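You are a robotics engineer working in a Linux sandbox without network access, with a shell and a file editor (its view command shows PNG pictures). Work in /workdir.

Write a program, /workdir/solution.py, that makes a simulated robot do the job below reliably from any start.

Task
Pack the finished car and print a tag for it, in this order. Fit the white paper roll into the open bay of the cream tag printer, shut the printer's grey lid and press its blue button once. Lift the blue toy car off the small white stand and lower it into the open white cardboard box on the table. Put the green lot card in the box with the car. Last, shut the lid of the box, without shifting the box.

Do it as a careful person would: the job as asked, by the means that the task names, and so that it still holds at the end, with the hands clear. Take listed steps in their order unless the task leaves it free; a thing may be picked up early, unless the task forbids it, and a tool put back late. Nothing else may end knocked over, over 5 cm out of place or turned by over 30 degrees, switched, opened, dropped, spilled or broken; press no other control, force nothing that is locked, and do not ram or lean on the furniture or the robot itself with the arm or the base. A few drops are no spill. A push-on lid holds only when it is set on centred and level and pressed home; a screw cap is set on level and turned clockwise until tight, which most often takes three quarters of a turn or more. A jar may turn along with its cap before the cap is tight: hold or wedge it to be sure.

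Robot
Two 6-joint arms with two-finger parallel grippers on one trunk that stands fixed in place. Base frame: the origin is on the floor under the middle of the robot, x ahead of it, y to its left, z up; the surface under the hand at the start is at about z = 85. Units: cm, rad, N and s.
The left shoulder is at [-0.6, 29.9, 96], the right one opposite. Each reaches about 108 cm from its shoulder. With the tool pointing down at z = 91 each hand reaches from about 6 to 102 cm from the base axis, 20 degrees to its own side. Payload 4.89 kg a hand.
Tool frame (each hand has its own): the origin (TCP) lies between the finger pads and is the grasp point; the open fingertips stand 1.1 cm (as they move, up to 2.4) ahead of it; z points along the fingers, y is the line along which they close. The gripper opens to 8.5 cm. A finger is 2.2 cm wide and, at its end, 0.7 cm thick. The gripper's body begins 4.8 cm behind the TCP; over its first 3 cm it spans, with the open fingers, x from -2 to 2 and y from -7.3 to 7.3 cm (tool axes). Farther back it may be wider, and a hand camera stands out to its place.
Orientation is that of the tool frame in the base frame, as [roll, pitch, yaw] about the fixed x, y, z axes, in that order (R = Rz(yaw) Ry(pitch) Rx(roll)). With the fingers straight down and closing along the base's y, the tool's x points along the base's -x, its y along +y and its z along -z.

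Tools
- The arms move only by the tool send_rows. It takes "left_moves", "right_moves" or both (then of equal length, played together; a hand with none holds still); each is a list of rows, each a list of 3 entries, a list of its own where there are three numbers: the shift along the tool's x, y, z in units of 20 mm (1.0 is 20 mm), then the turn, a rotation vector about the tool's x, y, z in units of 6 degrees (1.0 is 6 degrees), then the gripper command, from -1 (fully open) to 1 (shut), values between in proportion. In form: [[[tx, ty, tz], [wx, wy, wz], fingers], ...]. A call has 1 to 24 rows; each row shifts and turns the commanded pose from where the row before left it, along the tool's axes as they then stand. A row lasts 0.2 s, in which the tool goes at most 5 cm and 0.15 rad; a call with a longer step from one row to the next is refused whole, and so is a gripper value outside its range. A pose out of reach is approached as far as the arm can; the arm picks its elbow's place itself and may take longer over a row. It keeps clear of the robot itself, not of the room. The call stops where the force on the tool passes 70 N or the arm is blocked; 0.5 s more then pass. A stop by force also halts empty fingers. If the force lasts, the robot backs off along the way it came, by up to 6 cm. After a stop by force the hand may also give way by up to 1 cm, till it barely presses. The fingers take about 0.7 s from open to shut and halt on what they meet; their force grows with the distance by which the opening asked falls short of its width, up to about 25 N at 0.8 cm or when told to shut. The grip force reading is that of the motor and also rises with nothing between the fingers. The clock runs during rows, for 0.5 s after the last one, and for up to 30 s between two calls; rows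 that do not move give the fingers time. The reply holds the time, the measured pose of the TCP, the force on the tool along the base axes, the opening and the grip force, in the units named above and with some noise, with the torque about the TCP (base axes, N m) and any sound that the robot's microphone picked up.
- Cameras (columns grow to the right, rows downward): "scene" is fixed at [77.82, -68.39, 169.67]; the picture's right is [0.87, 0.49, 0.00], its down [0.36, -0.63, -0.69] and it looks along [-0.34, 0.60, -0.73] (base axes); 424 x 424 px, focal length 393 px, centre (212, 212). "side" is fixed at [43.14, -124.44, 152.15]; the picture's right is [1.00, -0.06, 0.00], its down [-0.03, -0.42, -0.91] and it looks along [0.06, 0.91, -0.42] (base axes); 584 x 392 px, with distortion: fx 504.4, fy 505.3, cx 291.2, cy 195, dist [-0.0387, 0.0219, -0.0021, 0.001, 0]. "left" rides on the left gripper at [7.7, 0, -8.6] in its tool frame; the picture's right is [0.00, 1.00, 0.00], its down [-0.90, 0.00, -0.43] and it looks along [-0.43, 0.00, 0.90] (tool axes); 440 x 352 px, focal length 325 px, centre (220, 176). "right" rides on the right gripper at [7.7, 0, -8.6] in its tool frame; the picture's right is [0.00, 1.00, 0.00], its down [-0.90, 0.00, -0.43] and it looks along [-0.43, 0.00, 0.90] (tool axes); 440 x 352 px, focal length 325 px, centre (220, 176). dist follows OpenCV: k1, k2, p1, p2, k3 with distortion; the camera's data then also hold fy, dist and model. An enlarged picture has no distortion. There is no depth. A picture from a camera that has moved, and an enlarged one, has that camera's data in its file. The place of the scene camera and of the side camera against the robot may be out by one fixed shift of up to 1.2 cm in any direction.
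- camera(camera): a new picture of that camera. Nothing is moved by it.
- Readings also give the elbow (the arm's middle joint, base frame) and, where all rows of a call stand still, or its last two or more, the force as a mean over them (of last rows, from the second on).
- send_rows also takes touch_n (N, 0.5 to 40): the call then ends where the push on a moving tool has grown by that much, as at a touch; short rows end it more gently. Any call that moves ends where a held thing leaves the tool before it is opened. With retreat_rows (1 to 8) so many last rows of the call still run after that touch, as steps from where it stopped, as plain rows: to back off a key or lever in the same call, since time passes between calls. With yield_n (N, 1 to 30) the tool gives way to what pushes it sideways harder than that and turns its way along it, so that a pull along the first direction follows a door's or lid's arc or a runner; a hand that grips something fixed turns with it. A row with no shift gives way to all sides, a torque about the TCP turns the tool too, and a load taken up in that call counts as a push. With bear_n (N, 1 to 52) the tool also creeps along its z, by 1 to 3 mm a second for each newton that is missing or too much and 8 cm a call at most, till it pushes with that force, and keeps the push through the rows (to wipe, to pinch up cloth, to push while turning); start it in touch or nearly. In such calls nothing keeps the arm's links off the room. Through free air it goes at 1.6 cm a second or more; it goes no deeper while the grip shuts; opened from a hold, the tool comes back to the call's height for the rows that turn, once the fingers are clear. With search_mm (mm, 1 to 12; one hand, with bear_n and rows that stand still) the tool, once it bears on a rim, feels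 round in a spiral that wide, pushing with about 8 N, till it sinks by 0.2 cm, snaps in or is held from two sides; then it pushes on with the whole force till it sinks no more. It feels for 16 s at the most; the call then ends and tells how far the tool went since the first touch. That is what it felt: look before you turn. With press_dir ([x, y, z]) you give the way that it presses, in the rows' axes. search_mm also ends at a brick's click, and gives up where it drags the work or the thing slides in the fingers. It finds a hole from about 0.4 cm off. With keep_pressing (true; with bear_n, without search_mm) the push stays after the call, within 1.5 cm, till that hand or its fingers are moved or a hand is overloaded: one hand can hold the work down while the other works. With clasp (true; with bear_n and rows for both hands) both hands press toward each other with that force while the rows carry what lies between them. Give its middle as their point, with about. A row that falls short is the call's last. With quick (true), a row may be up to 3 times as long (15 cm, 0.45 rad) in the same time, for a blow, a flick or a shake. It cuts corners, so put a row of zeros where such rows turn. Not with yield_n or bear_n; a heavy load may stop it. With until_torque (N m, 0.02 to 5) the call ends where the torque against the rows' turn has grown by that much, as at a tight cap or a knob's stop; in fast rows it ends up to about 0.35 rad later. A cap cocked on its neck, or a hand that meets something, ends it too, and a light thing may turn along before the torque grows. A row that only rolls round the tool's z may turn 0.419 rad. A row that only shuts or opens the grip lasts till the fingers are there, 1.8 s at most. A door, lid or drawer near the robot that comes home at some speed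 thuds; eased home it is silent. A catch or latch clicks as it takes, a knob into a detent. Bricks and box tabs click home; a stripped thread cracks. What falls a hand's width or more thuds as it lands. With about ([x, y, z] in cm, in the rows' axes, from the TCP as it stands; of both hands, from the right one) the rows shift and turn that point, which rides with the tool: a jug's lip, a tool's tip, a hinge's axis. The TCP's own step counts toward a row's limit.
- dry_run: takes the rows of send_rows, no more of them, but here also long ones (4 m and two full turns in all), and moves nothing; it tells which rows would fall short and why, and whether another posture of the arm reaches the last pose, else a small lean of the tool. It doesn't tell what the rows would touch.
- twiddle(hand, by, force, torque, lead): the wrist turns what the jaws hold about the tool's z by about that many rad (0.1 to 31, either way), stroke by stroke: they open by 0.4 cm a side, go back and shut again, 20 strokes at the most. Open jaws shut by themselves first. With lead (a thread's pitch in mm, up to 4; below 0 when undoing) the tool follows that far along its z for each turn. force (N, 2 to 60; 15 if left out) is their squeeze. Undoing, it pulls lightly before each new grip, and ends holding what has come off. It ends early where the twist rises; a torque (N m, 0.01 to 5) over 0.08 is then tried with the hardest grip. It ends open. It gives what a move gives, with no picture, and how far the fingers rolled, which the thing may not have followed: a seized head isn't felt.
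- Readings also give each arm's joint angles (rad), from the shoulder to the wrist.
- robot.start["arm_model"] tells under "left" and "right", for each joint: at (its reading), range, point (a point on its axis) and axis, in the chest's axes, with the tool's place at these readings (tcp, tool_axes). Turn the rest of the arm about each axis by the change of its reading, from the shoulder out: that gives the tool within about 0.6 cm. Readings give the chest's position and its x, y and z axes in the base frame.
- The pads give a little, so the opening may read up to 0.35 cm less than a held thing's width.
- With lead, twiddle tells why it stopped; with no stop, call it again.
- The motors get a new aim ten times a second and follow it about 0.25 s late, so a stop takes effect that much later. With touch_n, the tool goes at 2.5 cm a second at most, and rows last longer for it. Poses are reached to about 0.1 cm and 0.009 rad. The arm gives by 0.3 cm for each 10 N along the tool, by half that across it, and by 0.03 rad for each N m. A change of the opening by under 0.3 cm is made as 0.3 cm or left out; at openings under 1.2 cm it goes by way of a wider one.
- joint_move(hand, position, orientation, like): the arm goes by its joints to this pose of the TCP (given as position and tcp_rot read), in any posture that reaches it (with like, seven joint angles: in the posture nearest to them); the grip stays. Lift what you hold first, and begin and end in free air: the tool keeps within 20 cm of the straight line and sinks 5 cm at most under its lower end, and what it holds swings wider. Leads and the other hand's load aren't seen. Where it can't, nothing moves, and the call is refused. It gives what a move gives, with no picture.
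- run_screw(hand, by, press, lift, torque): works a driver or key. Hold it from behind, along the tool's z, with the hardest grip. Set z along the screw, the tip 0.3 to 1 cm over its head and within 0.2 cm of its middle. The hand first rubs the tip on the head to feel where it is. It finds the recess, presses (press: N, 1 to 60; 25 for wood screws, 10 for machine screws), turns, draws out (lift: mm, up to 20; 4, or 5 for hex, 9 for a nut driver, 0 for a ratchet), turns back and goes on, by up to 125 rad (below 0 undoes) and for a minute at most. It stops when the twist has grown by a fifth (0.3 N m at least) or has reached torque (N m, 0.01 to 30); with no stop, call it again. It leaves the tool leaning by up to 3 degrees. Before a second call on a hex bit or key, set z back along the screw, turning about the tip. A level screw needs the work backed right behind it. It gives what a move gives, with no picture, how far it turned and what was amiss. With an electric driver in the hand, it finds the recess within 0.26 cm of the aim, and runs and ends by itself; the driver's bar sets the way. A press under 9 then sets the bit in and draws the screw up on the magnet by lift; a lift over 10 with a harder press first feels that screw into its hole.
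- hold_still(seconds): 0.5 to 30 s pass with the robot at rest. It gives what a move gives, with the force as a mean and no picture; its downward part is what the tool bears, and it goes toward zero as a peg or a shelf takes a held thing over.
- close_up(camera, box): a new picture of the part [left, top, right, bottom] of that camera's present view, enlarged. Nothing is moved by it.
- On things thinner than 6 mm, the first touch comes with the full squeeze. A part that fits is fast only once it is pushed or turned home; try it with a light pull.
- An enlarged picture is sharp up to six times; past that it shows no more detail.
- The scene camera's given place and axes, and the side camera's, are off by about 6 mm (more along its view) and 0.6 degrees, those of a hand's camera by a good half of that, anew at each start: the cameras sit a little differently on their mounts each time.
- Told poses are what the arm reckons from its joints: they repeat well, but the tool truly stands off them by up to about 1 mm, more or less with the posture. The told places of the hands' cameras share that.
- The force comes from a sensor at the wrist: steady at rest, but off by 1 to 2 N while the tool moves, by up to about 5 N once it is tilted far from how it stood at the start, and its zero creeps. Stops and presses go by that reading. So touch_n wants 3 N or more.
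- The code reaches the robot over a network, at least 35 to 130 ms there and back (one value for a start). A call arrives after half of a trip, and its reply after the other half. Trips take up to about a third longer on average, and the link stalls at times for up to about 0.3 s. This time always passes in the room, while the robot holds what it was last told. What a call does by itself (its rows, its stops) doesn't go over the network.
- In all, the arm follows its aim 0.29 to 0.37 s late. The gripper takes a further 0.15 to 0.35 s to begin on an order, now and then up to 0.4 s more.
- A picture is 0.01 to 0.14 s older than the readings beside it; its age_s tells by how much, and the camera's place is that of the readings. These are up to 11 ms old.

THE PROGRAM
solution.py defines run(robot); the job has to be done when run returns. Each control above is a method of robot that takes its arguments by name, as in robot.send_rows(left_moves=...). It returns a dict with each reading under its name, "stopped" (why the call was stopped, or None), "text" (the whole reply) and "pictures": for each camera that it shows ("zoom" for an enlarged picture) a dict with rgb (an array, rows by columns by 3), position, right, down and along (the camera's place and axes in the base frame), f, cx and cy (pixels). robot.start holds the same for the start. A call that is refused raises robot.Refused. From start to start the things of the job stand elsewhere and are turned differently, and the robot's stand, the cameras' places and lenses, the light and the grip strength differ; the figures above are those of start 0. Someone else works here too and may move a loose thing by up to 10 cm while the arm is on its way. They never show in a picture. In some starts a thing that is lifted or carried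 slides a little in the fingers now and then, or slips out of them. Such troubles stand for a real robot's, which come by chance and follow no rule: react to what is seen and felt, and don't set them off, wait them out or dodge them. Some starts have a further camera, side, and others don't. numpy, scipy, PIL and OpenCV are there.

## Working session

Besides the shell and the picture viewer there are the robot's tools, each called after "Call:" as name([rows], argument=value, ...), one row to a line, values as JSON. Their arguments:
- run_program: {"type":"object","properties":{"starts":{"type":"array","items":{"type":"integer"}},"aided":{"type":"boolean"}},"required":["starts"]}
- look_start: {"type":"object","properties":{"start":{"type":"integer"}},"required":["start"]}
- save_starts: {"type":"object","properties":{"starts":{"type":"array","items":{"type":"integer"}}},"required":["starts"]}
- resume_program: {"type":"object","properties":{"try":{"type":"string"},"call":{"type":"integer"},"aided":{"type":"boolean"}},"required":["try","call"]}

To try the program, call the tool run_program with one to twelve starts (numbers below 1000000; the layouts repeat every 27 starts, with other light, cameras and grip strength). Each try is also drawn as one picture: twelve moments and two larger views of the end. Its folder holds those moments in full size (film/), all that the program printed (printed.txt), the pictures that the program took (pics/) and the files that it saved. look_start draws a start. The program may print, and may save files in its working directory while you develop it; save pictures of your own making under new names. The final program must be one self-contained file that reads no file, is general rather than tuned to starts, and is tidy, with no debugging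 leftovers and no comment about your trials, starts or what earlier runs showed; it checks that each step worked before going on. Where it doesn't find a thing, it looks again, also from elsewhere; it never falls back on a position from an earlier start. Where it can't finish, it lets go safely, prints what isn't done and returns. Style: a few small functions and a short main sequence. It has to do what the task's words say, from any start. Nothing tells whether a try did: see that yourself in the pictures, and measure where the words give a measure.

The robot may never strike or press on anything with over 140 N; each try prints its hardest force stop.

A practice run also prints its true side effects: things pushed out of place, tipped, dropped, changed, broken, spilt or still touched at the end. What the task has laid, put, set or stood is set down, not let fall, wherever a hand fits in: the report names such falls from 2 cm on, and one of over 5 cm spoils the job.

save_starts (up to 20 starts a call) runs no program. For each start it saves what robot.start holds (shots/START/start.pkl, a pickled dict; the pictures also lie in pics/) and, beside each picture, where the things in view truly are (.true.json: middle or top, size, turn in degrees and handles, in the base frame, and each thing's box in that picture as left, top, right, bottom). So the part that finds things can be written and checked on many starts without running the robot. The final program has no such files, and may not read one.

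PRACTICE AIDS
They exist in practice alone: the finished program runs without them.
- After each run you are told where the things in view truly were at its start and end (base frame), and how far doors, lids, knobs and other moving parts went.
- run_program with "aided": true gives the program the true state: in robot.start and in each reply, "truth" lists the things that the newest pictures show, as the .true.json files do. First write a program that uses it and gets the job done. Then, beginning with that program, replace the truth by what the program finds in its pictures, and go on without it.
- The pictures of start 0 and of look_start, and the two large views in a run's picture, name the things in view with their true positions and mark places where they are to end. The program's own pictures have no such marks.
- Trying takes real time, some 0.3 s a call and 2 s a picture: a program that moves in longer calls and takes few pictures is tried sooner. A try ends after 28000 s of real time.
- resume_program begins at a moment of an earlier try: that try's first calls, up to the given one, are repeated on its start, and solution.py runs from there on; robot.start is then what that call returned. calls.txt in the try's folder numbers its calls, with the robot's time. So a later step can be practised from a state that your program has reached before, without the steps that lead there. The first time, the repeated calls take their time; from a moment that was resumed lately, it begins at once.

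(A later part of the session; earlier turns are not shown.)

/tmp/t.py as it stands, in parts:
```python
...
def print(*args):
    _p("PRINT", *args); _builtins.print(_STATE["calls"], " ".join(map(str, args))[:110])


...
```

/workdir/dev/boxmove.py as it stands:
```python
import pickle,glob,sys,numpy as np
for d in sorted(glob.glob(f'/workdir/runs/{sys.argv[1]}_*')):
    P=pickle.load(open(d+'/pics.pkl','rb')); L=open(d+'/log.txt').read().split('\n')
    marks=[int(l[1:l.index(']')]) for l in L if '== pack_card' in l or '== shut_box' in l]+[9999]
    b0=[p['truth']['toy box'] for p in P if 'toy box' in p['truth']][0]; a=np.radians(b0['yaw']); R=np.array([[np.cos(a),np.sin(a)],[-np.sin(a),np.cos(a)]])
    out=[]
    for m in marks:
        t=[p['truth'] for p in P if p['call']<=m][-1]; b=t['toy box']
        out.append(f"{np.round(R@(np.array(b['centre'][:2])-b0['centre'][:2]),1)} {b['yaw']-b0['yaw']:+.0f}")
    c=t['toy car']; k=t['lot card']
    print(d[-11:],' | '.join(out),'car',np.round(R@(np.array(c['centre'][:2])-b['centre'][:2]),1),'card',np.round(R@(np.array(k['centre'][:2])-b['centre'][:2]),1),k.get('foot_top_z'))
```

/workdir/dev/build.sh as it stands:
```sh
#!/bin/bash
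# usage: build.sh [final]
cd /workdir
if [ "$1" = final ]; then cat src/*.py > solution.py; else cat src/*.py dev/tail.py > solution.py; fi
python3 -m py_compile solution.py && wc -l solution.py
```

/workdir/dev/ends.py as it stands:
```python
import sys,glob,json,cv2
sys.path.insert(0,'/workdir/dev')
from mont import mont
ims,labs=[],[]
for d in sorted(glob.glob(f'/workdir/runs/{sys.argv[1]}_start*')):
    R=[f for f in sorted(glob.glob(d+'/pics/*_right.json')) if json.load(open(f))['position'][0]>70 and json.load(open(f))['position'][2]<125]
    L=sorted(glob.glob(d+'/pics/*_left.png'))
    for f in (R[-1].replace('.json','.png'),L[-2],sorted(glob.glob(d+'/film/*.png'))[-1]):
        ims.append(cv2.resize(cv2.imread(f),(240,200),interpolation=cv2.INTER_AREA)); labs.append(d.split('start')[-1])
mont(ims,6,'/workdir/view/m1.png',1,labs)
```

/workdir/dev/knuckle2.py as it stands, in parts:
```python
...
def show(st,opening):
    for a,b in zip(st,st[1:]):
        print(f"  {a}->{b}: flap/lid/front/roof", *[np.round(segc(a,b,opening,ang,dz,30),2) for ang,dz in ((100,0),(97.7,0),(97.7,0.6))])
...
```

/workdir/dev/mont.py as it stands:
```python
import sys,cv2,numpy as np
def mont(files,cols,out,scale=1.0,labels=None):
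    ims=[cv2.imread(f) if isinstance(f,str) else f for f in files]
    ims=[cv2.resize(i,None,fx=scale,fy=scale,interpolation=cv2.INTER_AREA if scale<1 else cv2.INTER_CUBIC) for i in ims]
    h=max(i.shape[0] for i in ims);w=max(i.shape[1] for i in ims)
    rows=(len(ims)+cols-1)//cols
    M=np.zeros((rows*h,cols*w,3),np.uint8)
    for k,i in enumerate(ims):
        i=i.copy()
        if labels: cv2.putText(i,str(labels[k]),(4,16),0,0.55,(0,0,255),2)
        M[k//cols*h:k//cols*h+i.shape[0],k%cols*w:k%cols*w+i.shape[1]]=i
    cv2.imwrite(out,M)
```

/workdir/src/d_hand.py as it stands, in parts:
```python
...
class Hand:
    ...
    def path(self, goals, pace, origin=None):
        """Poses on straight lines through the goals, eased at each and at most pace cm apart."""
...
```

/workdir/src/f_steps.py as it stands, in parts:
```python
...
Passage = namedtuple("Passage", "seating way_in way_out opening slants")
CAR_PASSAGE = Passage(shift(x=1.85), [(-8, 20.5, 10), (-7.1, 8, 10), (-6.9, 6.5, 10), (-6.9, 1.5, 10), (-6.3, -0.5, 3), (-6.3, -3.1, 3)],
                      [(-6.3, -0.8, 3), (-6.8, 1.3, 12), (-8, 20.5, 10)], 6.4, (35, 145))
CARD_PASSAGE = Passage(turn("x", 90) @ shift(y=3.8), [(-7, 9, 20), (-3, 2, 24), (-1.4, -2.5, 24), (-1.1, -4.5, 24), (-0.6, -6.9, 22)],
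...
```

```bash
cd /workdir && cat > dev/knuckle3.py <<'E'
import sys; sys.path.insert(0,'/workdir/dev')
from knuckle2 import *
print("in"); show([(-8,20.5,10),(-7.1,8,10),(-6.9,6.5,10),(-6.9,1.5,10),(-6.3,-0.5,3),(-6.3,-2.0,3)],5.65)
print("out"); show([(-6.3,-2.0,3),(-6.3,-0.8,3),(-6.8,1.3,12),(-8,20.5,10)],6.4)
print("alt in"); show([(-6.9,6.5,10),(-6.7,1.5,10),(-6.1,-0.5,4),(-6.1,-2.0,4)],5.65)
print("alt out"); show([(-6.1,-2.0,4),(-6.1,-0.8,4),(-6.5,1.3,12),(-8,20.5,10)],6.2)
E
python3 dev/knuckle3.py; python3 dev/boxmove.py 081 2>/dev/null; python3 dev/boxmove.py 068;  for s in 5 8 9 17; do grep -E "TRUTH toy box|TOUCH|BOXMEAN|TRUTH box lid|reseat" runs/081_start$s/log.txt | sed -n '4,16p' | cut -c1-150; echo; done
```

```text
in
  (-8, 20.5, 10)->(-7.1, 8, 10): flap/lid/front/roof [2.43 4.31 6.31 8.34] [2.05 3.88 6.31 8.34] [2.51 4.28 6.88 8.93]
  (-7.1, 8, 10)->(-6.9, 6.5, 10): flap/lid/front/roof [1.78 3.64 4.87 6.82] [1.31 3.19 4.87 6.82] [1.53 3.44 5.43 7.42]
  (-6.9, 6.5, 10)->(-6.9, 1.5, 10): flap/lid/front/roof [1.75 2.77 0.76 1.9 ] [1.29 2.52 0.76 1.9 ] [1.41 2.7  0.89 2.5 ]
  (-6.9, 1.5, 10)->(-6.3, -0.5, 3): flap/lid/front/roof [1.38 1.14 0.63 0.23] [0.99 0.98 0.63 0.23] [0.71 1.1  0.82 0.8 ]
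  (-6.3, -0.5, 3)->(-6.3, -2.0, 3): flap/lid/front/roof [ 2.1   0.88  0.42 -0.08] [ 1.97  0.78  0.42 -0.08] [ 1.4   0.9   0.42 -0.06]
out
  (-6.3, -2.0, 3)->(-6.3, -0.8, 3): flap/lid/front/roof [2.16 0.55 0.05 0.3 ] [2.03 0.45 0.05 0.3 ] [1.47 0.56 0.05 0.32]
  (-6.3, -0.8, 3)->(-6.8, 1.3, 12): flap/lid/front/roof [1.44 0.76 0.15 0.39] [1.06 0.61 0.15 0.39] [0.78 0.72 0.48 0.82]
  (-6.8, 1.3, 12)->(-8, 20.5, 10): flap/lid/front/roof [1.77 2.56 0.47 1.79] [1.31 2.3  0.47 1.79] [1.4  2.5  0.54 2.38]
alt in
  (-6.9, 6.5, 10)->(-6.7, 1.5, 10): flap/lid/front/roof [1.56 2.57 0.96 1.85] [1.09 2.32 0.96 1.85] [1.22 2.5  1.06 2.45]
  (-6.7, 1.5, 10)->(-6.1, -0.5, 4): flap/lid/front/roof [1.25 1.04 0.77 0.11] [0.86 0.88 0.77 0.11] [0.6  1.   1.01 0.71]
  (-6.1, -0.5, 4)->(-6.1, -2.0, 4): flap/lid/front/roof [ 2.    0.78  0.59 -0.3 ] [ 1.86  0.68  0.59 -0.3 ] [ 1.3   0.8   0.59 -0.26]
alt out
  (-6.1, -2.0, 4)->(-6.1, -0.8, 4): flap/lid/front/roof [ 2.12  0.54  0.31 -0.02] [ 1.99  0.43  0.31 -0.02] [1.43 0.56 0.31 0.02]
  (-6.1, -0.8, 4)->(-6.5, 1.3, 12): flap/lid/front/roof [1.31 0.75 0.4  0.07] [0.92 0.59 0.4  0.07] [0.66 0.72 0.64 0.58]
  (-6.5, 1.3, 12)->(-8, 20.5, 10): flap/lid/front/roof [1.63 2.34 0.86 1.62] [1.17 2.08 0.86 1.62] [1.25 2.28 0.89 2.22]
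081_start14 [ 0.  -0.2] +0 | [ 0.  -0.2] +0 | [ 0.  -0.2] +0 car [ 0.2 -0.3] card [-0.2  3.9] [85.4, 92.5]
081_start17 [ 0.  -0.4] +0 | [ 0.  -0.4] +0 | [ 0.  -0.4] +0 car [ 0.2 -0.5] card [0.2 3.7] [85.4, 92.3]
081_start23 [-0.4  9.1] +15 car [  3.4 -20.5] card [48.  -7.7] [91.0, 92.4]
/081_start5 [-0.  -0.2] -1 | [-0.  -0.2] -1 | [-0.  -0.2] -1 car [ 0.4 -0.3] card [-0.1  3.9] [85.4, 92.5]
/081_start8 [ 0.1 -0.5] -1 | [ 0.1 -0.5] -1 | [ 0.1 -0.5] -1 car [-0.  -0.6] card [0.3 3.6] [85.4, 92.5]
/081_start9 [-0.  -0.2] -1 | [-0.  -0.2] -1 | [-0.  -0.2] -1 car [ 0.1 -0.6] card [0.2 3.6] [85.4, 92.3]
/068_start1 [ 0.  -0.3] +0 | [ 0.  -0.3] +0 | [ 0.  -0.3] +0 car [ 0.  -0.7] card [0.  3.6] [85.4, 92.2]
068_start10 [-0.  -0.4] -1 | [-0.  -0.4] -1 | [-0.  -0.4] -1 car [-0.1 -0.6] card [-0.1  3.6] [85.4, 92.3]
068_start13 [ 0.  -0.1] +0 | [ 0.  -0.1] +0 | [ 0.  -0.1] +0 car [-0.2 -0.5] card [0.3 3.8] [85.4, 92.5]
068_start17 [ 0.  -0.1] +0 | [ 0.  -0.1] +0 | [ 0.  -0.1] +0 car [ 0.2 -0.4] card [0.1 3.8] [85.4, 92.5]
/068_start4 [0. 0.] +0 | [0. 0.] -1 | [0. 0.] -1 car [ 0.1 -0.4] card [0.2 3.9] [85.4, 92.5]
/068_start8 [-0.  -0.2] -1 | [-0.  -0.2] -1 | [-0.  -0.2] -1 car [-0.  -0.5] card [0.2 3.7] [85.4, 92.4]
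[73] t=131.5 TRUTH box lid [53.5, -5.2, 99.8] by 0.5 yaw None tilt None now 100.2
[86] BOXMEAN2 lid 100.0 true 100.2 box q 0.00 at [52.56 -5.34 93.7 ] -87 err [ 0.14  0.06 -0.  ] -0.2
[103] reseat car q 0.43 by [-0.13 -0.   -0.15] pivot 2.8 middle err [ 0.38 -0.03 -0.41] tilt 10 true 10
[111] t=208.4 send_rows stopped=stopped in row 6 (left hand): TOUCH [] w=5.63,8.51
[112] t=209.7 TRUTH toy box [46.8, -5.5, 89.3] by 0.1 yaw -87.0 tilt 0 now None
[113] t=214.2 TRUTH toy box [46.7, -5.5, 89.3] by 0.1 yaw -88.0 tilt 0 now None
[118] BOXMEAN1 lid 100.0 true 100.8 box q 0.00 at [52.37 -5.16 93.7 ] -88 err [-0.14  0.08 -0.  ] 0.3
[127] BOXMEAN2 lid 100.0 true 100.8 box q 0.00 at [52.41 -5.41 93.7 ] -87 err [ 0.11  0.11 -0.  ] 0.5
[153] reseat card q 0.61 by [0.14 0.   0.91] pivot 3.0 middle err [0.21 0.04 0.53] tilt 70 true 70
[169] BOXMEAN1 lid 100.0 true 100.8 box q 0.00 at [52.35 -5.15 93.7 ] -88 err [-0.15  0.06 -0.  ] 0.4
[174] t=352.8 TRUTH box lid [46.2, -5.6, 94.2] by 9.2 yaw None tilt None now 5.1
[176] t=355.9 TRUTH box lid [46.1, -5.6, 93.6] by 0.6 yaw None tilt None now -0.0
[176] t=355.9 send_rows stopped=stopped in row 8 (left hand): TOUCH ['heard: thud'] w=0.0,8.51

[74] t=135.5 TRUTH box lid [40.9, 14.6, 99.8] by 0.8 yaw None tilt None now 99.0
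[88] BOXMEAN2 lid 100.0 true 99.0 box q 0.00 at [39.77 14.45 93.7 ] -89 err [ 0.14 -0.23 -0.  ] -0.1
[105] reseat car q 0.46 by [-0.25  0.    0.06] pivot 0.5 middle err [-0.04  0.01 -0.08] tilt 10 true 10
[113] t=216.2 send_rows stopped=stopped in row 7 (left hand): TOUCH [] w=5.64,8.53
[114] t=218.1 TRUTH toy box [34.1, 14.5, 89.3] by 0.3 yaw -90.0 tilt 0 now None
[114] t=218.1 TRUTH box lid [40.8, 14.5, 99.8] by 0.1 yaw None tilt None now 101.0
[115] t=222.8 TRUTH toy box [33.9, 14.4, 89.3] by 0.2 yaw -90.0 tilt 0 now None
[120] BOXMEAN1 lid 101.0 true 101.9 box q 0.00 at [39.64 14.34 93.7 ] -90 err [ 0.06  0.14 -0.  ] 0.1
[129] BOXMEAN2 lid 101.0 true 101.9 box q 0.00 at [39.55 14.31 93.7 ] -90 err [ 0.09  0.05 -0.  ] -0.1
[155] reseat card q 0.74 by [ 0.09 -0.   -0.05] pivot -0.2 middle err [0.02 0.05 0.02] tilt 70 true 70
[173] BOXMEAN1 lid 101.0 true 101.9 box q 0.00 at [39.58 14.3  93.7 ] -90 err [ 0.1   0.08 -0.  ] -0.0
[178] t=376.9 TRUTH box lid [33.3, 14.4, 94.2] by 9.4 yaw None tilt None now 5.3
[180] t=380.1 TRUTH box lid [33.3, 14.4, 93.6] by 0.6 yaw None tilt None now -0.0

[74] t=129.3 TRUTH box lid [52.8, -1.6, 99.8] by 0.8 yaw None tilt None now 99.8
[88] BOXMEAN2 lid 99.0 true 99.8 box q 0.00 at [51.72 -1.7  93.7 ] -89 err [ 0.09 -0.08 -0.  ] 0.0
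[105] reseat car q 0.45 by [-0.36 -0.    0.32] pivot -0.7 middle err [-0.13  0.    0.12] tilt 10 true 10
[113] t=207.0 send_rows stopped=stopped in row 7 (left hand): TOUCH [] w=5.66,8.5
[114] t=208.6 TRUTH toy box [46.0, -1.7, 89.3] by 0.2 yaw -90.0 tilt 0 now None
[120] BOXMEAN1 lid 100.0 true 100.6 box q 0.00 at [51.63 -1.82 93.7 ] -89 err [ 0.12  0.03 -0.  ] 0.7
[129] BOXMEAN2 lid 100.0 true 100.6 box q 0.00 at [51.57 -1.77 93.7 ] -89 err [ 0.07 -0.03 -0.  ] 0.5
[156] reseat card q 0.54 by [ 0.1  -0.   -0.02] pivot -1.1 middle err [ 0.04  0.08 -0.  ] tilt 70 true 70
[171] BOXMEAN1 lid 100.0 true 100.7 box q 0.00 at [51.56 -1.83 93.7 ] -89 err [ 0.13 -0.04 -0.  ] 0.7
[176] t=349.8 TRUTH box lid [45.4, -1.7, 94.2] by 9.3 yaw None tilt None now 5.2
[178] t=352.9 TRUTH box lid [45.4, -1.7, 93.6] by 0.6 yaw None tilt None now -0.0
[178] t=352.9 send_rows stopped=stopped in row 8 (left hand): TOUCH ['heard: thud'] w=0.0,8.5

[75] t=132.9 TRUTH box lid [44.3, 16.2, 99.8] by 0.8 yaw None tilt None now 98.6
[89] BOXMEAN2 lid 100.0 true 98.6 box q 0.00 at [44.34 15.2  93.7 ] -6 err [ 0.07 -0.16 -0.  ] 0.3
[106] reseat car q 0.49 by [-0.12 -0.    0.08] pivot 0.6 middle err [ 0.05  0.01 -0.18] tilt 10 true 10
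[114] t=207.7 send_rows stopped=stopped in row 6 (left hand): TOUCH [] w=5.65,8.53
[115] t=208.9 TRUTH toy box [43.7, 9.5, 89.3] by 0.3 yaw -6.0 tilt 0 now None
[116] t=213.4 TRUTH toy box [43.7, 9.4, 89.3] by 0.1 yaw -6.0 tilt 0 now None
[122] BOXMEAN1 lid 100.0 true 100.1 box q 0.00 at [44.3  15.06 93.7 ] -6 err [ 0.01  0.09 -0.  ] -0.2
[131] BOXMEAN2 lid 100.0 true 100.1 box q 0.00 at [44.43 15.01 93.7 ] -6 err [ 0.14  0.06 -0.  ] -0.2
[155] reseat card q 0.65 by [-0.04  0.    0.08] pivot 1.0 middle err [-0.04  0.05  0.07] tilt 70 true 110
[169] BOXMEAN1 lid 100.0 true 100.1 box q 0.00 at [44.33 15.03 93.7 ] -6 err [ 0.04  0.07 -0.  ] -0.3
[174] t=341.6 TRUTH box lid [43.6, 8.8, 94.2] by 9.3 yaw None tilt None now 5.1
[176] t=344.6 TRUTH box lid [43.6, 8.8, 93.6] by 0.6 yaw None tilt None now -0.0
[176] t=344.6 send_rows stopped=stopped in row 8 (left hand): TOUCH ['heard: thud'] w=0.0,8.53
```

```bash
cd /workdir && python3 - <<'E'
import sys; sys.path.insert(0,'/workdir/dev')
from knuckle2 import *
show([(-6.9,1.5,10),(-6.2,-0.5,3),(-6.2,-2.0,3)],5.65)
show([(-6.2,-2.0,3),(-6.2,-0.8,3),(-6.7,1.3,12),(-8,20.5,10)],6.1)
p='src/f_steps.py'
s=open(p).read()
a='''(-6.3, -0.5, 3), (-6.3, -3.1, 3)],
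                      [(-6.3, -0.8, 3), (-6.8, 1.3, 12), (-8, 20.5, 10)], 6.4, (35, 145))'''
assert s.count(a)==1
s=s.replace(a,'''(-6.2, -0.5, 3), (-6.2, -3.1, 3)],
                      [(-6.2, -0.8, 3), (-6.7, 1.3, 12), (-8, 20.5, 10)], 6.1, (35, 145))''')
open(p,'w').write(s)
E
dev/build.sh final && cp solution.py old/final083.py
```

```text
  (-6.9, 1.5, 10)->(-6.2, -0.5, 3): flap/lid/front/roof [1.35 1.04 0.72 0.19] [0.97 0.89 0.72 0.19] [0.67 1.   0.84 0.78]
  (-6.2, -0.5, 3)->(-6.2, -2.0, 3): flap/lid/front/roof [ 2.07  0.78  0.52 -0.18] [ 1.94  0.68  0.52 -0.18] [ 1.38  0.8   0.52 -0.15]
  (-6.2, -2.0, 3)->(-6.2, -0.8, 3): flap/lid/front/roof [2.22 0.58 0.3  0.05] [2.09 0.48 0.3  0.05] [1.53 0.59 0.3  0.08]
  (-6.2, -0.8, 3)->(-6.7, 1.3, 12): flap/lid/front/roof [1.41 0.79 0.39 0.15] [1.03 0.64 0.39 0.15] [0.75 0.75 0.67 0.64]
  (-6.7, 1.3, 12)->(-8, 20.5, 10): flap/lid/front/roof [1.83 2.58 0.72 1.66] [1.37 2.32 0.72 1.66] [1.46 2.52 0.75 2.25]
1038 solution.py
```

Call:
run_program(starts=[1095,1096,1097,1098,1099,1101,1102,1103,1116])

```text
start 1095: the program ran to its end; ended at 386 s after 193 calls; force stops 0; side effects: none; picture: runs/083_start1095/film.png
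truly, at the start (base frame, cm): tag roll middle [47.4, -8.5, 88.0], turned 156.0 degrees; printer lid middle [94.1, -20.5, 98.4], turned to 80.0 degrees (shut 0.0, open 105.0); print button middle [82.5, -23.9, 93.5], slid to -0.0 (shut 0.0, open 0.3); toy car middle [63.7, 39.2, 91.5], turned -35.0 degrees; toy box middle [46.4, 22.1, 89.3], turned -89.0 degrees; lot card middle [43.9, -32.0, 91.7], turned -90.0 degrees; box lid middle [53.0, 22.2, 99.8], turned to 100.0 degrees (shut 0.0, open 150.0); direction switch middle [66.5, -6.5, 103.9], slid to -0.5 (shut -0.5, open 0.5); tape measure middle [44.0, -32.0, 88.3], turned -90.0 degrees; cordless screwdriver middle [68.5, -6.5, 97.5], turned -90.0 degrees; spare wheel middle [60.7, -20.3, 86.0], turned -47.0 degrees; spare wheel middle [60.8, -16.5, 86.0], turned -82.0 degrees
truly, at the end (base frame, cm): tag roll middle [89.2, -20.5, 89.2], turned 180.0 degrees; printer lid middle [90.1, -20.5, 93.9], turned to -0.0 degrees (shut 0.0, open 105.0); print button middle [82.5, -23.9, 93.5], slid to -0.0 (shut 0.0, open 0.3); toy car middle [45.9, 22.0, 88.9], turned -179.0 degrees; toy box middle [46.3, 22.1, 89.3], turned -89.0 degrees; lot card middle [50.2, 22.2, 88.9], turned 91.0 degrees; box lid middle [45.8, 22.1, 93.6], turned to -0.0 degrees (shut 0.0, open 150.0); tape measure middle [44.0, -32.0, 88.3], turned -90.0 degrees; bench scale tare button middle [59.9, -49.0, 86.9], slid to -0.0 (shut 0.0, open 0.2); front left wheel middle [42.2, 26.8, 87.1], turned to 7.4 degrees (shut 0.0, open 360.0); car roof middle [46.0, 20.2, 91.5], turned -179.0 degrees; roof screw middle [46.0, 19.6, 91.6], turned -179.0 degrees
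truly, parts that move: printer lid turns from 0 (shut) to 105 (open) degrees: 80 at the start, -0 to 80 on the way, -0 at the end; print button slides from 0 (shut) to 3 (open) mm: -0 at the start, -0 to 2.4 on the way, -0 at the end; box lid turns from 0 (shut) to 150 (open) degrees: 100 at the start, -0 to 100.2 on the way, -0 at the end; direction switch slides from -5 (shut) to 5 (open) mm: -5 at the start, -5 to -5 on the way, -5 at the end; front left wheel turns from 0 (shut) to 360 (open) degrees: 0 at the start, 0 to 7.4 on the way, 7.4 at the end; rear right wheel turns from 0 (shut) to 360 (open) degrees: 0 at the start, 0 to 0 on the way, 0 at the end; front right wheel turns from 0 (shut) to 360 (open) degrees: 0 at the start, 0 to 0.1 on the way, 0.1 at the end; rear left wheel turns from 0 (shut) to 360 (open) degrees: 0 at the start, 0 to 1 on the way, 1 at the end
Trouble: the roll slipped out of the fingers
All done.

start 1096: the program ran to its end; ended at 381 s after 186 calls; force stops 0; side effects: none; picture: runs/083_start1096/film.png
truly, at the start (base frame, cm): tag roll middle [45.6, -26.8, 88.0], turned 129.0 degrees; printer lid middle [89.1, -25.5, 98.4], turned to 80.0 degrees (shut 0.0, open 105.0); print button middle [77.5, -28.9, 93.5], slid to -0.0 (shut 0.0, open 0.3); toy car middle [58.7, 34.2, 91.5], turned -35.0 degrees; toy box middle [38.9, 12.9, 89.3], turned -117.0 degrees; lot card middle [38.9, -37.0, 91.7], turned -90.0 degrees; box lid middle [44.8, 9.9, 99.8], turned to 100.0 degrees (shut 0.0, open 150.0); direction switch middle [61.5, -11.5, 103.9], slid to -0.5 (shut -0.5, open 0.5); cordless screwdriver middle [63.5, -11.5, 97.5], turned -90.0 degrees; tape measure middle [39.0, -37.0, 88.3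], turned -90.0 degrees; spare wheel middle [55.8, -21.5, 86.0], turned -82.0 degrees; spare wheel middle [55.7, -25.3, 86.0], turned -47.0 degrees; parts tray middle [57.5, -24.5, 86.8], turned -88.0 degrees; parts tray middle [53.2, -10.0, 86.2], turned -92.0 degrees; spare wheel middle [59.3, -23.1, 86.0], turned -58.0 degrees; spare screw middle [53.0, -8.8, 85.9], turned -55.0 degrees
truly, at the end (base frame, cm): tag roll middle [84.8, -25.4, 89.3], turned 180.0 degrees; printer lid middle [85.1, -25.5, 93.9], turned to -0.0 degrees (shut 0.0, open 105.0); print button middle [77.5, -28.9, 93.5], slid to -0.0 (shut 0.0, open 0.3); toy car middle [38.2, 13.1, 88.9], turned 153.0 degrees; toy box middle [38.6, 13.1, 89.3], turned -117.0 degrees; lot card middle [42.0, 11.2, 89.0], turned 63.0 degrees; box lid middle [38.1, 13.3, 93.6], turned to -0.0 degrees (shut 0.0, open 150.0); tape measure middle [39.0, -37.0, 88.3], turned -90.0 degrees; bench scale tare button middle [54.9, -54.0, 86.9], slid to -0.0 (shut 0.0, open 0.2); bench scale middle [63.5, -48.5, 85.9], turned -90.0 degrees
truly, parts that move: printer lid turns from 0 (shut) to 105 (open) degrees: 80 at the start, -0 to 80 on the way, -0 at the end; print button slides from 0 (shut) to 3 (open) mm: -0 at the start, -0 to 2.4 on the way, -0 at the end; box lid turns from 0 (shut) to 150 (open) degrees: 100 at the start, -0 to 100.4 on the way, -0 at the end; direction switch slides from -5 (shut) to 5 (open) mm: -5 at the start, -5 to -5 on the way, -5 at the end; front right wheel turns from 0 (shut) to 360 (open) degrees: 0 at the start, 0 to 2.2 on the way, 1.7 at the end; rear right wheel turns from 0 (shut) to 360 (open) degrees: 0 at the start, 0 to 2.2 on the way, 1.7 at the end; front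 left wheel turns from 0 (shut) to 360 (open) degrees: 0 at the start, 0 to 16 on the way, 15.5 at the end; rear left wheel turns from 0 (shut) to 360 (open) degrees: 0 at the start, 0 to 3.3 on the way, 2.9 at the end
All done.

start 1097: the program ran to its end; ended at 374 s after 184 calls; force stops 0; side effects: none; picture: runs/083_start1097/film.png
truly, at the start (base frame, cm): tag roll middle [48.0, -8.7, 88.0], turned 62.0 degrees; printer roll bay top [89.4, -25.5, 86.4], turned -90.0 degrees; printer lid middle [94.1, -25.5, 98.4], turned to 80.0 degrees (shut 0.0, open 105.0); print button middle [82.5, -28.9, 93.5], slid to -0.0 (shut 0.0, open 0.3); toy car middle [63.7, 34.2, 91.5], turned -35.0 degrees; toy box middle [43.7, 9.8, 89.3], turned -6.0 degrees; lot card middle [43.9, -37.0, 91.7], turned -90.0 degrees; box lid middle [44.3, 16.4, 99.8], turned to 100.0 degrees (shut 0.0, open 150.0); direction switch middle [66.5, -11.5, 103.9], slid to -0.5 (shut -0.5, open 0.5); bonnet screw middle [61.8, 31.5, 92.3], turned -35.0 degrees; car roof middle [61.0, 16.4, 85.3], turned -80.0 degrees; start button middle [66.9, 6.5, 88.7], slid to -0.0 (shut 0.0, open 0.3); front right wheel middle [57.9, 32.3, 89.7], turned to 0.0 degrees (shut 0.0, open 360.0); front left wheel middle [63.9, 28.1, 89.7], turned to 0.0 degrees (shut 0.0, open 360.0); stop button middle [66.9, 0.5, 88.7], slid to -0.0 (shut 0.0, open 0.3); cordless screwdriver middle [68.5, -11.5, 97.5], turned -90.0 degrees
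truly, at the end (base frame, cm): tag roll middle [89.2, -25.4, 89.2], turned 180.0 degrees; printer lid middle [90.1, -25.5, 93.9], turned to -0.0 degrees (shut 0.0, open 105.0); print button middle [82.5, -28.9, 93.5], slid to -0.0 (shut 0.0, open 0.3); toy car middle [43.6, 9.1, 88.9], turned -96.0 degrees; toy box middle [43.7, 9.6, 89.3], turned -6.0 degrees; lot card middle [43.9, 13.4, 88.9], turned -6.0 degrees; box lid middle [43.6, 9.0, 93.6], turned to -0.0 degrees (shut 0.0, open 150.0); tape measure middle [44.0, -37.0, 88.3], turned -90.0 degrees; bench scale tare button middle [59.9, -54.0, 86.9], slid to -0.0 (shut 0.0, open 0.2); bench scale middle [68.5, -48.5, 85.9], turned -90.0 degrees
truly, parts that move: printer lid turns from 0 (shut) to 105 (open) degrees: 80 at the start, -0 to 80 on the way, -0 at the end; print button slides from 0 (shut) to 3 (open) mm: -0 at the start, -0 to 2.5 on the way, -0 at the end; box lid turns from 0 (shut) to 150 (open) degrees: 100 at the start, -0 to 100.4 on the way, -0 at the end; direction switch slides from -5 (shut) to 5 (open) mm: -5 at the start, -5 to -5 on the way, -5 at the end; start button slides from 0 (shut) to 3 (open) mm: -0 at the start, -0 to -0 on the way, -0 at the end; front right wheel turns from 0 (shut) to 360 (open) degrees: 0 at the start, 0 to 0.3 on the way, 0.3 at the end; front left wheel turns from 0 (shut) to 360 (open) degrees: 0 at the start, 0 to 3.9 on the way, 3.9 at the end; stop button slides from 0 (shut) to 3 (open) mm: -0 at the start, -0 to -0 on the way, -0 at the end
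All done.

start 1098: the program ran to its end; ended at 397 s after 189 calls; force stops 0; side effects: none; picture: runs/083_start1098/film.png
truly, at the start (base frame, cm): tag roll middle [38.7, -23.2, 88.0], turned -171.0 degrees; printer lid middle [94.1, -25.5, 98.4], turned to 80.0 degrees (shut 0.0, open 105.0); print button middle [82.5, -28.9, 93.5], slid to -0.0 (shut 0.0, open 0.3); toy car middle [63.7, 34.2, 91.5], turned -35.0 degrees; toy box middle [43.5, 4.1, 89.3], turned 106.0 degrees; lot card middle [43.9, -37.0, 91.7], turned -90.0 degrees; box lid middle [37.2, 2.3, 99.8], turned to 100.0 degrees (shut 0.0, open 150.0); direction switch middle [66.5, -11.5, 103.9], slid to -0.5 (shut -0.5, open 0.5); cordless screwdriver middle [68.5, -11.5, 97.5], turned -90.0 degrees; tape measure middle [44.0, -37.0, 88.3], turned -90.0 degrees; spare wheel middle [60.7, -25.3, 86.0], turned -47.0 degrees; spare wheel middle [60.8, -21.5, 86.0], turned -82.0 degrees; parts tray middle [62.5, -24.5, 86.8], turned -88.0 degrees; spare wheel middle [64.1, -27.2, 86.0], turned -71.0 degrees; spare wheel middle [64.3, -23.1, 86.0], turned -58.0 degrees; spare screw middle [58.0, -10.6, 85.8], turned -130.0 degrees
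truly, at the end (base frame, cm): tag roll middle [89.6, -25.6, 89.2], turned -180.0 degrees; printer lid middle [90.1, -25.5, 93.9], turned to -0.0 degrees (shut 0.0, open 105.0); print button middle [82.5, -28.9, 93.5], slid to -0.0 (shut 0.0, open 0.3); toy car middle [44.4, 3.2, 88.9], turned -165.0 degrees; toy box middle [43.7, 4.1, 89.3], turned 106.0 degrees; lot card middle [40.0, 3.3, 88.9], turned 105.0 degrees; box lid middle [44.2, 4.3, 93.6], turned to -0.0 degrees (shut 0.0, open 150.0); tape measure middle [44.0, -37.0, 88.3], turned -90.0 degrees; bench scale tare button middle [59.9, -54.0, 86.9], slid to -0.0 (shut 0.0, open 0.2); bench scale middle [68.5, -48.5, 85.9], turned -90.0 degrees
truly, parts that move: printer lid turns from 0 (shut) to 105 (open) degrees: 80 at the start, -0 to 80 on the way, -0 at the end; print button slides from 0 (shut) to 3 (open) mm: -0 at the start, -0 to 2.5 on the way, -0 at the end; box lid turns from 0 (shut) to 150 (open) degrees: 100 at the start, -0 to 101.8 on the way, -0 at the end; direction switch slides from -5 (shut) to 5 (open) mm: -5 at the start, -5 to -5 on the way, -5 at the end; rear right wheel turns from 0 (shut) to 360 (open) degrees: 0 at the start, -35 to 0.1 on the way, -33.8 at the end; front right wheel turns from 0 (shut) to 360 (open) degrees: 0 at the start, -8.8 to 0.1 on the way, -7.7 at the end; bench scale tare button slides from 0 (shut) to 2 (open) mm: -0 at the start, -0 to -0 on the way, -0 at the end; lamp switch turns from -12 (shut) to 12 (open) degrees: -12 at the start, -12 to -12 on the way, -12 at the end
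All done.

start 1099: the program ran to its end; ended at 370 s after 185 calls; force stops 0; side effects: none; picture: runs/083_start1099/film.png
truly, at the start (base frame, cm): tag roll middle [33.5, -13.9, 88.0], turned 159.0 degrees; printer lid middle [89.1, -25.5, 98.4], turned to 80.0 degrees (shut 0.0, open 105.0); print button middle [77.5, -28.9, 93.5], slid to -0.0 (shut 0.0, open 0.3); toy car middle [58.7, 34.2, 91.5], turned -35.0 degrees; toy box middle [39.7, 9.0, 89.3], turned 46.0 degrees; lot card middle [38.9, -37.0, 91.7], turned -90.0 degrees; box lid middle [34.9, 13.6, 99.8], turned to 100.0 degrees (shut 0.0, open 150.0); bonnet screw middle [56.8, 31.5, 92.3], turned -35.0 degrees; car roof middle [59.7, 35.6, 94.1], turned -35.0 degrees; roof screw middle [60.1, 36.2, 94.2], turned -35.0 degrees; front left wheel middle [58.9, 28.1, 89.7], turned to 0.0 degrees (shut 0.0, open 360.0); front right wheel middle [52.9, 32.3, 89.7], turned to 0.0 degrees (shut 0.0, open 360.0); car roof middle [56.0, 16.4, 85.3], turned -80.0 degrees; start button middle [61.9, 6.5, 88.7], slid to -0.0 (shut 0.0, open 0.3); direction switch middle [61.5, -11.5, 103.9], slid to -0.5 (shut -0.5, open 0.5); rear left wheel middle [64.6, 36.3, 89.7], turned to 0.0 degrees (shut 0.0, open 360.0)
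truly, at the end (base frame, cm): tag roll middle [84.2, -25.4, 89.3], turned 180.0 degrees; printer lid middle [85.1, -25.5, 93.9], turned to -0.0 degrees (shut 0.0, open 105.0); print button middle [77.5, -28.9, 93.5], slid to -0.0 (shut 0.0, open 0.3); toy car middle [40.0, 8.5, 88.9], turned 136.0 degrees; toy box middle [39.8, 8.9, 89.3], turned 46.0 degrees; lot card middle [37.0, 11.5, 88.9], turned 46.0 degrees; box lid middle [40.2, 8.5, 93.6], turned to -0.0 degrees (shut 0.0, open 150.0); tape measure middle [39.0, -37.0, 88.3], turned -90.0 degrees; bench scale tare button middle [54.9, -54.0, 86.9], slid to -0.0 (shut 0.0, open 0.2); bench scale middle [63.5, -48.5, 85.9], turned -90.0 degrees
truly, parts that move: printer lid turns from 0 (shut) to 105 (open) degrees: 80 at the start, -0 to 80 on the way, -0 at the end; print button slides from 0 (shut) to 3 (open) mm: -0 at the start, -0 to 2.4 on the way, -0 at the end; box lid turns from 0 (shut) to 150 (open) degrees: 100 at the start, -0 to 100.3 on the way, -0 at the end; front left wheel turns from 0 (shut) to 360 (open) degrees: 0 at the start, 0 to 0.3 on the way, 0.3 at the end; front right wheel turns from 0 (shut) to 360 (open) degrees: 0 at the start, 0 to 5.3 on the way, 5.3 at the end; start button slides from 0 (shut) to 3 (open) mm: -0 at the start, -0 to -0 on the way, -0 at the end; direction switch slides from -5 (shut) to 5 (open) mm: -5 at the start, -5 to -5 on the way, -5 at the end; rear left wheel turns from 0 (shut) to 360 (open) degrees: 0 at the start, 0 to 0.3 on the way, 0.3 at the end
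All done.

start 1101: the program ran to its end; ended at 385 s after 190 calls; force stops 0; side effects: none; picture: runs/083_start1101/film.png
truly, at the start (base frame, cm): tag roll middle [44.6, -15.9, 88.0], turned -38.0 degrees; printer lid middle [89.1, -30.5, 98.4], turned to 80.0 degrees (shut 0.0, open 105.0); print button middle [77.5, -33.9, 93.5], slid to -0.0 (shut 0.0, open 0.3); toy car middle [58.7, 29.2, 91.5], turned -35.0 degrees; toy box middle [39.5, 12.5, 89.3], turned 115.0 degrees; lot card middle [38.9, -42.0, 91.7], turned -90.0 degrees; box lid middle [33.5, 9.7, 99.8], turned to 100.0 degrees (shut 0.0, open 150.0); direction switch middle [61.5, -16.5, 103.9], slid to -0.5 (shut -0.5, open 0.5); cordless screwdriver middle [63.5, -16.5, 97.5], turned -90.0 degrees; spare wheel middle [55.7, -30.3, 86.0], turned -47.0 degrees; spare wheel middle [55.8, -26.5, 86.0], turned -82.0 degrees; parts tray middle [57.5, -29.5, 86.8], turned -88.0 degrees; spare wheel middle [59.3, -28.1, 86.0], turned -58.0 degrees; spare wheel middle [59.1, -32.2, 86.0], turned -71.0 degrees; tape measure middle [39.0, -42.0, 88.3], turned -90.0 degrees; spare screw middle [53.0, -15.6, 85.8], turned -130.0 degrees
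truly, at the end (base frame, cm): tag roll middle [84.7, -30.5, 89.3], turned 0.0 degrees; printer lid middle [85.1, -30.5, 93.9], turned to -0.0 degrees (shut 0.0, open 105.0); print button middle [77.5, -33.9, 93.5], slid to -0.0 (shut 0.0, open 0.3); toy car middle [40.0, 12.4, 88.9], turned -155.0 degrees; toy box middle [39.5, 12.5, 89.3], turned 115.0 degrees; lot card middle [36.1, 10.8, 88.9], turned 115.0 degrees; box lid middle [40.1, 12.7, 93.6], turned to -0.0 degrees (shut 0.0, open 150.0); tape measure middle [39.0, -42.0, 88.3], turned -90.0 degrees; bench scale tare button middle [54.9, -59.0, 86.9], slid to -0.0 (shut 0.0, open 0.2); bench scale middle [63.5, -53.5, 85.9], turned -90.0 degrees; spare wheel middle [55.7, -30.3, 86.0], turned -47.0 degrees; direction switch middle [61.5, -16.5, 103.9], slid to -0.5 (shut -0.5, open 0.5); spare wheel middle [59.1, -32.2, 86.0], turned -71.0 degrees
truly, parts that move: printer lid turns from 0 (shut) to 105 (open) degrees: 80 at the start, -0 to 80 on the way, -0 at the end; print button slides from 0 (shut) to 3 (open) mm: -0 at the start, -0 to 2.3 on the way, -0 at the end; box lid turns from 0 (shut) to 150 (open) degrees: 100 at the start, -0 to 100.1 on the way, -0 at the end; direction switch slides from -5 (shut) to 5 (open) mm: -5 at the start, -5 to -5 on the way, -5 at the end; rear right wheel turns from 0 (shut) to 360 (open) degrees: 0 at the start, -2.5 to 0 on the way, -2.4 at the end; front right wheel turns from 0 (shut) to 360 (open) degrees: 0 at the start, 0 to 1.9 on the way, 1.9 at the end; rear left wheel turns from 0 (shut) to 360 (open) degrees: 0.1 at the start, 0.1 to 0.1 on the way, 0.1 at the end; bench scale tare button slides from 0 (shut) to 2 (open) mm: -0 at the start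, -0 to -0 on the way, -0 at the end
All done.

start 1102: the program ran to its end; ended at 365 s after 184 calls; force stops 0; side effects: none; picture: runs/083_start1102/film.png
truly, at the start (base frame, cm): tag roll middle [35.9, -18.5, 88.0], turned 50.0 degrees; printer lid middle [89.1, -30.5, 98.4], turned to 80.0 degrees (shut 0.0, open 105.0); print button middle [77.5, -33.9, 93.5], slid to -0.0 (shut 0.0, open 0.3); toy car middle [58.7, 29.2, 91.5], turned -35.0 degrees; toy box middle [38.1, 2.2, 89.3], turned 10.0 degrees; lot card middle [39.0, -42.0, 91.7], turned -90.0 degrees; box lid middle [36.9, 8.7, 99.8], turned to 100.0 degrees (shut 0.0, open 150.0); direction switch middle [61.6, -16.5, 103.9], slid to -0.5 (shut -0.5, open 0.5); bonnet screw middle [56.8, 26.5, 92.3], turned -35.0 degrees; tape measure middle [39.0, -42.0, 88.3], turned -90.0 degrees; spare wheel middle [59.1, -32.2, 86.0], turned -71.0 degrees; front left wheel middle [58.9, 23.1, 89.7], turned to 0.0 degrees (shut 0.0, open 360.0); front right wheel middle [52.9, 27.3, 89.7], turned to 0.0 degrees (shut 0.0, open 360.0); spare wheel middle [55.7, -30.3, 86.0], turned -47.0 degrees; car roof middle [59.7, 30.6, 94.1], turned -35.0 degrees; cordless screwdriver middle [63.5, -16.5, 97.5], turned -90.0 degrees
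truly, at the end (base frame, cm): tag roll middle [84.7, -30.4, 89.2], turned 180.0 degrees; printer lid middle [85.1, -30.5, 93.9], turned to -0.0 degrees (shut 0.0, open 105.0); print button middle [77.5, -33.9, 93.5], slid to -0.0 (shut 0.0, open 0.3); toy car middle [38.1, 1.9, 88.9], turned -80.0 degrees; toy box middle [38.1, 2.1, 89.3], turned 10.0 degrees; lot card middle [37.2, 6.0, 89.0], turned 10.0 degrees; box lid middle [38.2, 1.6, 93.6], turned to -0.0 degrees (shut 0.0, open 150.0); tape measure middle [39.1, -42.0, 88.3], turned -90.0 degrees; bench scale tare button middle [54.9, -59.0, 86.9], slid to -0.0 (shut 0.0, open 0.2); bench scale middle [63.5, -53.5, 85.9], turned -90.0 degrees; spare wheel middle [55.7, -30.3, 86.0], turned -47.0 degrees; direction switch middle [61.6, -16.5, 103.9], slid to -0.5 (shut -0.5, open 0.5); spare wheel middle [59.1, -32.2, 86.0], turned -71.0 degrees; car roof middle [43.2, 86.1, 93.3], turned -90.0 degrees
truly, parts that move: printer lid turns from 0 (shut) to 105 (open) degrees: 80 at the start, -0 to 80 on the way, -0 at the end; print button slides from 0 (shut) to 3 (open) mm: -0 at the start, -0 to 2.5 on the way, -0 at the end; box lid turns from 0 (shut) to 150 (open) degrees: 100 at the start, -0 to 100.4 on the way, -0 at the end; direction switch slides from -5 (shut) to 5 (open) mm: -5 at the start, -5 to -5 on the way, -5 at the end; front left wheel turns from 0 (shut) to 360 (open) degrees: 0 at the start, 0 to 7.3 on the way, 7.3 at the end; front right wheel turns from 0 (shut) to 360 (open) degrees: 0 at the start, -0.1 to 0 on the way, -0 at the end; bench scale tare button slides from 0 (shut) to 2 (open) mm: -0 at the start, -0 to -0 on the way, -0 at the end; rear right wheel turns from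 0 (shut) to 360 (open) degrees: 0 at the start, 0 to 0 on the way, 0 at the end
All done.

start 1103: the program ran to its end; ended at 458 s after 235 calls; force stops 0; side effects: none; picture: runs/083_start1103/film.png
truly, at the start (base frame, cm): tag roll middle [37.8, -28.0, 88.0], turned -61.0 degrees; printer roll bay top [84.4, -25.5, 86.4], turned -90.0 degrees; printer lid middle [89.1, -25.5, 98.4], turned to 80.0 degrees (shut 0.0, open 105.0); print button middle [77.5, -28.9, 93.5], slid to -0.0 (shut 0.0, open 0.3); toy car middle [58.7, 34.2, 91.5], turned -35.0 degrees; toy box middle [41.7, 10.5, 89.3], turned -95.0 degrees; lot card middle [39.0, -37.0, 91.7], turned -90.0 degrees; box lid middle [48.3, 9.9, 99.8], turned to 100.0 degrees (shut 0.0, open 150.0); direction switch middle [61.6, -11.5, 103.9], slid to -0.5 (shut -0.5, open 0.5); cordless screwdriver middle [63.5, -11.5, 97.5], turned -90.0 degrees; spare wheel middle [55.7, -25.3, 86.0], turned -47.0 degrees; parts tray middle [57.5, -24.5, 86.8], turned -88.0 degrees; spare wheel middle [55.8, -21.5, 86.0], turned -82.0 degrees; tape measure middle [39.0, -37.0, 88.3], turned -90.0 degrees; spare wheel middle [59.1, -27.2, 86.0], turned -71.0 degrees; spare wheel middle [59.3, -23.1, 86.0], turned -58.0 degrees
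truly, at the end (base frame, cm): tag roll middle [84.3, -25.7, 89.2], turned 0.0 degrees; printer lid middle [85.1, -25.5, 93.9], turned to -0.0 degrees (shut 0.0, open 105.0); print button middle [77.5, -28.9, 93.5], slid to -0.0 (shut 0.0, open 0.3); toy car middle [41.4, 10.4, 88.9], turned 174.0 degrees; toy box middle [41.6, 10.5, 89.3], turned -95.0 degrees; lot card middle [45.6, 10.3, 89.0], turned 84.0 degrees; box lid middle [41.1, 10.6, 93.6], turned to -0.0 degrees (shut 0.0, open 150.0); tape measure middle [39.0, -37.0, 88.3], turned -90.0 degrees; bench scale tare button middle [54.9, -54.0, 86.9], slid to -0.0 (shut 0.0, open 0.2); bench scale middle [63.5, -48.5, 85.9], turned -90.0 degrees
truly, parts that move: printer lid turns from 0 (shut) to 105 (open) degrees: 80 at the start, -0 to 80 on the way, -0 at the end; print button slides from 0 (shut) to 3 (open) mm: -0 at the start, -0 to 2.5 on the way, -0 at the end; box lid turns from 0 (shut) to 150 (open) degrees: 100 at the start, -0 to 100.2 on the way, -0 at the end; direction switch slides from -5 (shut) to 5 (open) mm: -5 at the start, -5 to -5 on the way, -5 at the end; rear right wheel turns from 0 (shut) to 360 (open) degrees: 0 at the start, 0 to 0.4 on the way, 0.4 at the end; front right wheel turns from 0 (shut) to 360 (open) degrees: 0 at the start, 0 to 0.4 on the way, 0.4 at the end; rear left wheel turns from 0 (shut) to 360 (open) degrees: 0 at the start, -1.2 to 0 on the way, -0.1 at the end; bench scale tare button slides from 0 (shut) to 2 (open) mm: -0 at the start, -0 to -0 on the way, -0 at the end
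Trouble: the roll slipped out of the fingers
All done.

start 1116: the program ran to its end; ended at 371 s after 188 calls; force stops 0; side effects: none; picture: runs/083_start1116/film.png
truly, at the start (base frame, cm): tag roll middle [49.7, -21.3, 88.0], turned 158.0 degrees; printer lid middle [94.1, -20.5, 98.4], turned to 80.0 degrees (shut 0.0, open 105.0); print button middle [82.5, -23.9, 93.5], slid to -0.0 (shut 0.0, open 0.3); toy car middle [63.7, 39.2, 91.5], turned -35.0 degrees; toy box middle [46.2, -1.7, 89.3], turned -89.0 degrees; lot card middle [44.0, -32.0, 91.7], turned -90.0 degrees; box lid middle [52.8, -1.6, 99.8], turned to 100.0 degrees (shut 0.0, open 150.0); tape measure middle [44.0, -32.0, 88.3], turned -90.0 degrees; bench scale tare button middle [59.9, -49.0, 86.9], slid to -0.0 (shut 0.0, open 0.2); direction switch middle [66.6, -6.5, 103.9], slid to -0.5 (shut -0.5, open 0.5); spare wheel middle [60.7, -20.3, 86.0], turned -47.0 degrees; spare wheel middle [64.1, -22.2, 86.0], turned -71.0 degrees; parts tray middle [62.5, -19.5, 86.8], turned -88.0 degrees; bench scale middle [68.5, -43.5, 85.9], turned -90.0 degrees; spare wheel middle [60.8, -16.5, 86.0], turned -82.0 degrees; spare wheel middle [64.3, -18.1, 86.0], turned -58.0 degrees
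truly, at the end (base frame, cm): tag roll middle [89.2, -20.2, 89.2], turned -179.0 degrees; printer lid middle [90.1, -20.5, 93.9], turned to -0.0 degrees (shut 0.0, open 105.0); print button middle [82.5, -23.9, 93.5], slid to -0.0 (shut 0.0, open 0.3); toy car middle [45.8, -1.5, 88.9], turned -180.0 degrees; toy box middle [46.2, -1.7, 89.3], turned -89.0 degrees; lot card middle [50.0, -1.7, 88.9], turned 91.0 degrees; box lid middle [45.6, -1.7, 93.6], turned to -0.0 degrees (shut 0.0, open 150.0); bench scale tare button middle [59.9, -49.0, 86.9], slid to -0.0 (shut 0.0, open 0.2); tape measure middle [44.0, -32.0, 88.3], turned -90.0 degrees
truly, parts that move: printer lid turns from 0 (shut) to 105 (open) degrees: 80 at the start, -0 to 80 on the way, -0 at the end; print button slides from 0 (shut) to 3 (open) mm: -0 at the start, -0 to 2.4 on the way, -0 at the end; box lid turns from 0 (shut) to 150 (open) degrees: 100 at the start, -0 to 100.1 on the way, -0 at the end; bench scale tare button slides from 0 (shut) to 2 (open) mm: -0 at the start, -0 to -0 on the way, -0 at the end; direction switch slides from -5 (shut) to 5 (open) mm: -5 at the start, -5 to -5 on the way, -5 at the end; front right wheel turns from 0 (shut) to 360 (open) degrees: 0 at the start, -0.3 to 0 on the way, -0.3 at the end; rear right wheel turns from 0 (shut) to 360 (open) degrees: 0 at the start, -0.3 to 0 on the way, -0.3 at the end; front left wheel turns from 0 (shut) to 360 (open) degrees: 0 at the start, 0 to 1.1 on the way, 1 at the end
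All done.
```

```bash
cd /workdir && python3 dev/ends.py 083 && cp view/m1.png view/ends083.png && cat dev/seq.py && ls runs/083_start1095/pics/*.png | wc -l && ls runs/083_start1095/pics/*.png | sed 's/.*\///;s/.png//' | head -30 | tr '\n' ' ' && sed -n 26,62p runs/083_start1095/calls.txt | tr '\n' ';'
```

```text
import sys,glob,json,cv2
sys.path.insert(0,'/workdir/dev')
from mont import mont
d='/workdir/runs/'+sys.argv[1]; lo,hi=int(sys.argv[2]),int(sys.argv[3]); cols=int(sys.argv[4]) if len(sys.argv)>4 else 6
ims,labs=[],[]
for f in sorted(glob.glob(d+'/pics/*.png')):
    n=int(f.split('/')[-1][:3])
    if lo<=n<=hi:
        ims.append(cv2.resize(cv2.imread(f),(1440//cols,1152//cols),interpolation=cv2.INTER_AREA)); labs.append(f.split('/')[-1][:5])
mont(ims,cols,'/workdir/view/m1.png',1,labs)
43
000_left 000_right 000_scene 000_side 001_left 002_right 005_left 009_left 012_left 016_left 020_right 024_right 028_right 032_right 039_left 041_left 053_left 054_right 085_right 096_right 104_right 111_left 116_left 119_left 121_left 133_right 134_left 135_right 138_right 141_right 26 38.6 s send_rows;27 38.7 s camera;28 43.6 s send_rows;29 43.8 s dry_run;30 44.2 s dry_run;31 49.7 s send_rows;32 49.8 s camera;33 51.9 s send_rows;34 52.0 s camera;35 56.0 s send_rows;36 58.0 s send_rows;37 59.4 s send_rows;38 62.5 s send_rows;39 63.6 s dry_run;40 69.2 s send_rows;41 70.7 s send_rows;42 74.0 s send_rows;43 74.1 s camera;44 74.3 s camera;45 76.2 s send_rows;46 79.7 s send_rows;47 81.8 s send_rows;48 83.1 s send_rows;49 84.6 s send_rows;50 90.0 s send_rows;51 91.9 s send_rows;52 93.0 s send_rows;53 97.1 s send_rows;54 99.4 s send_rows;55 103.3 s send_rows;56 104.6 s send_rows;57 106.5 s send_rows;58 108.0 s send_rows;59 109.1 s send_rows;60 110.6 s send_rows;61 111.4 s send_rows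;62 112.7 s send_rows;
```

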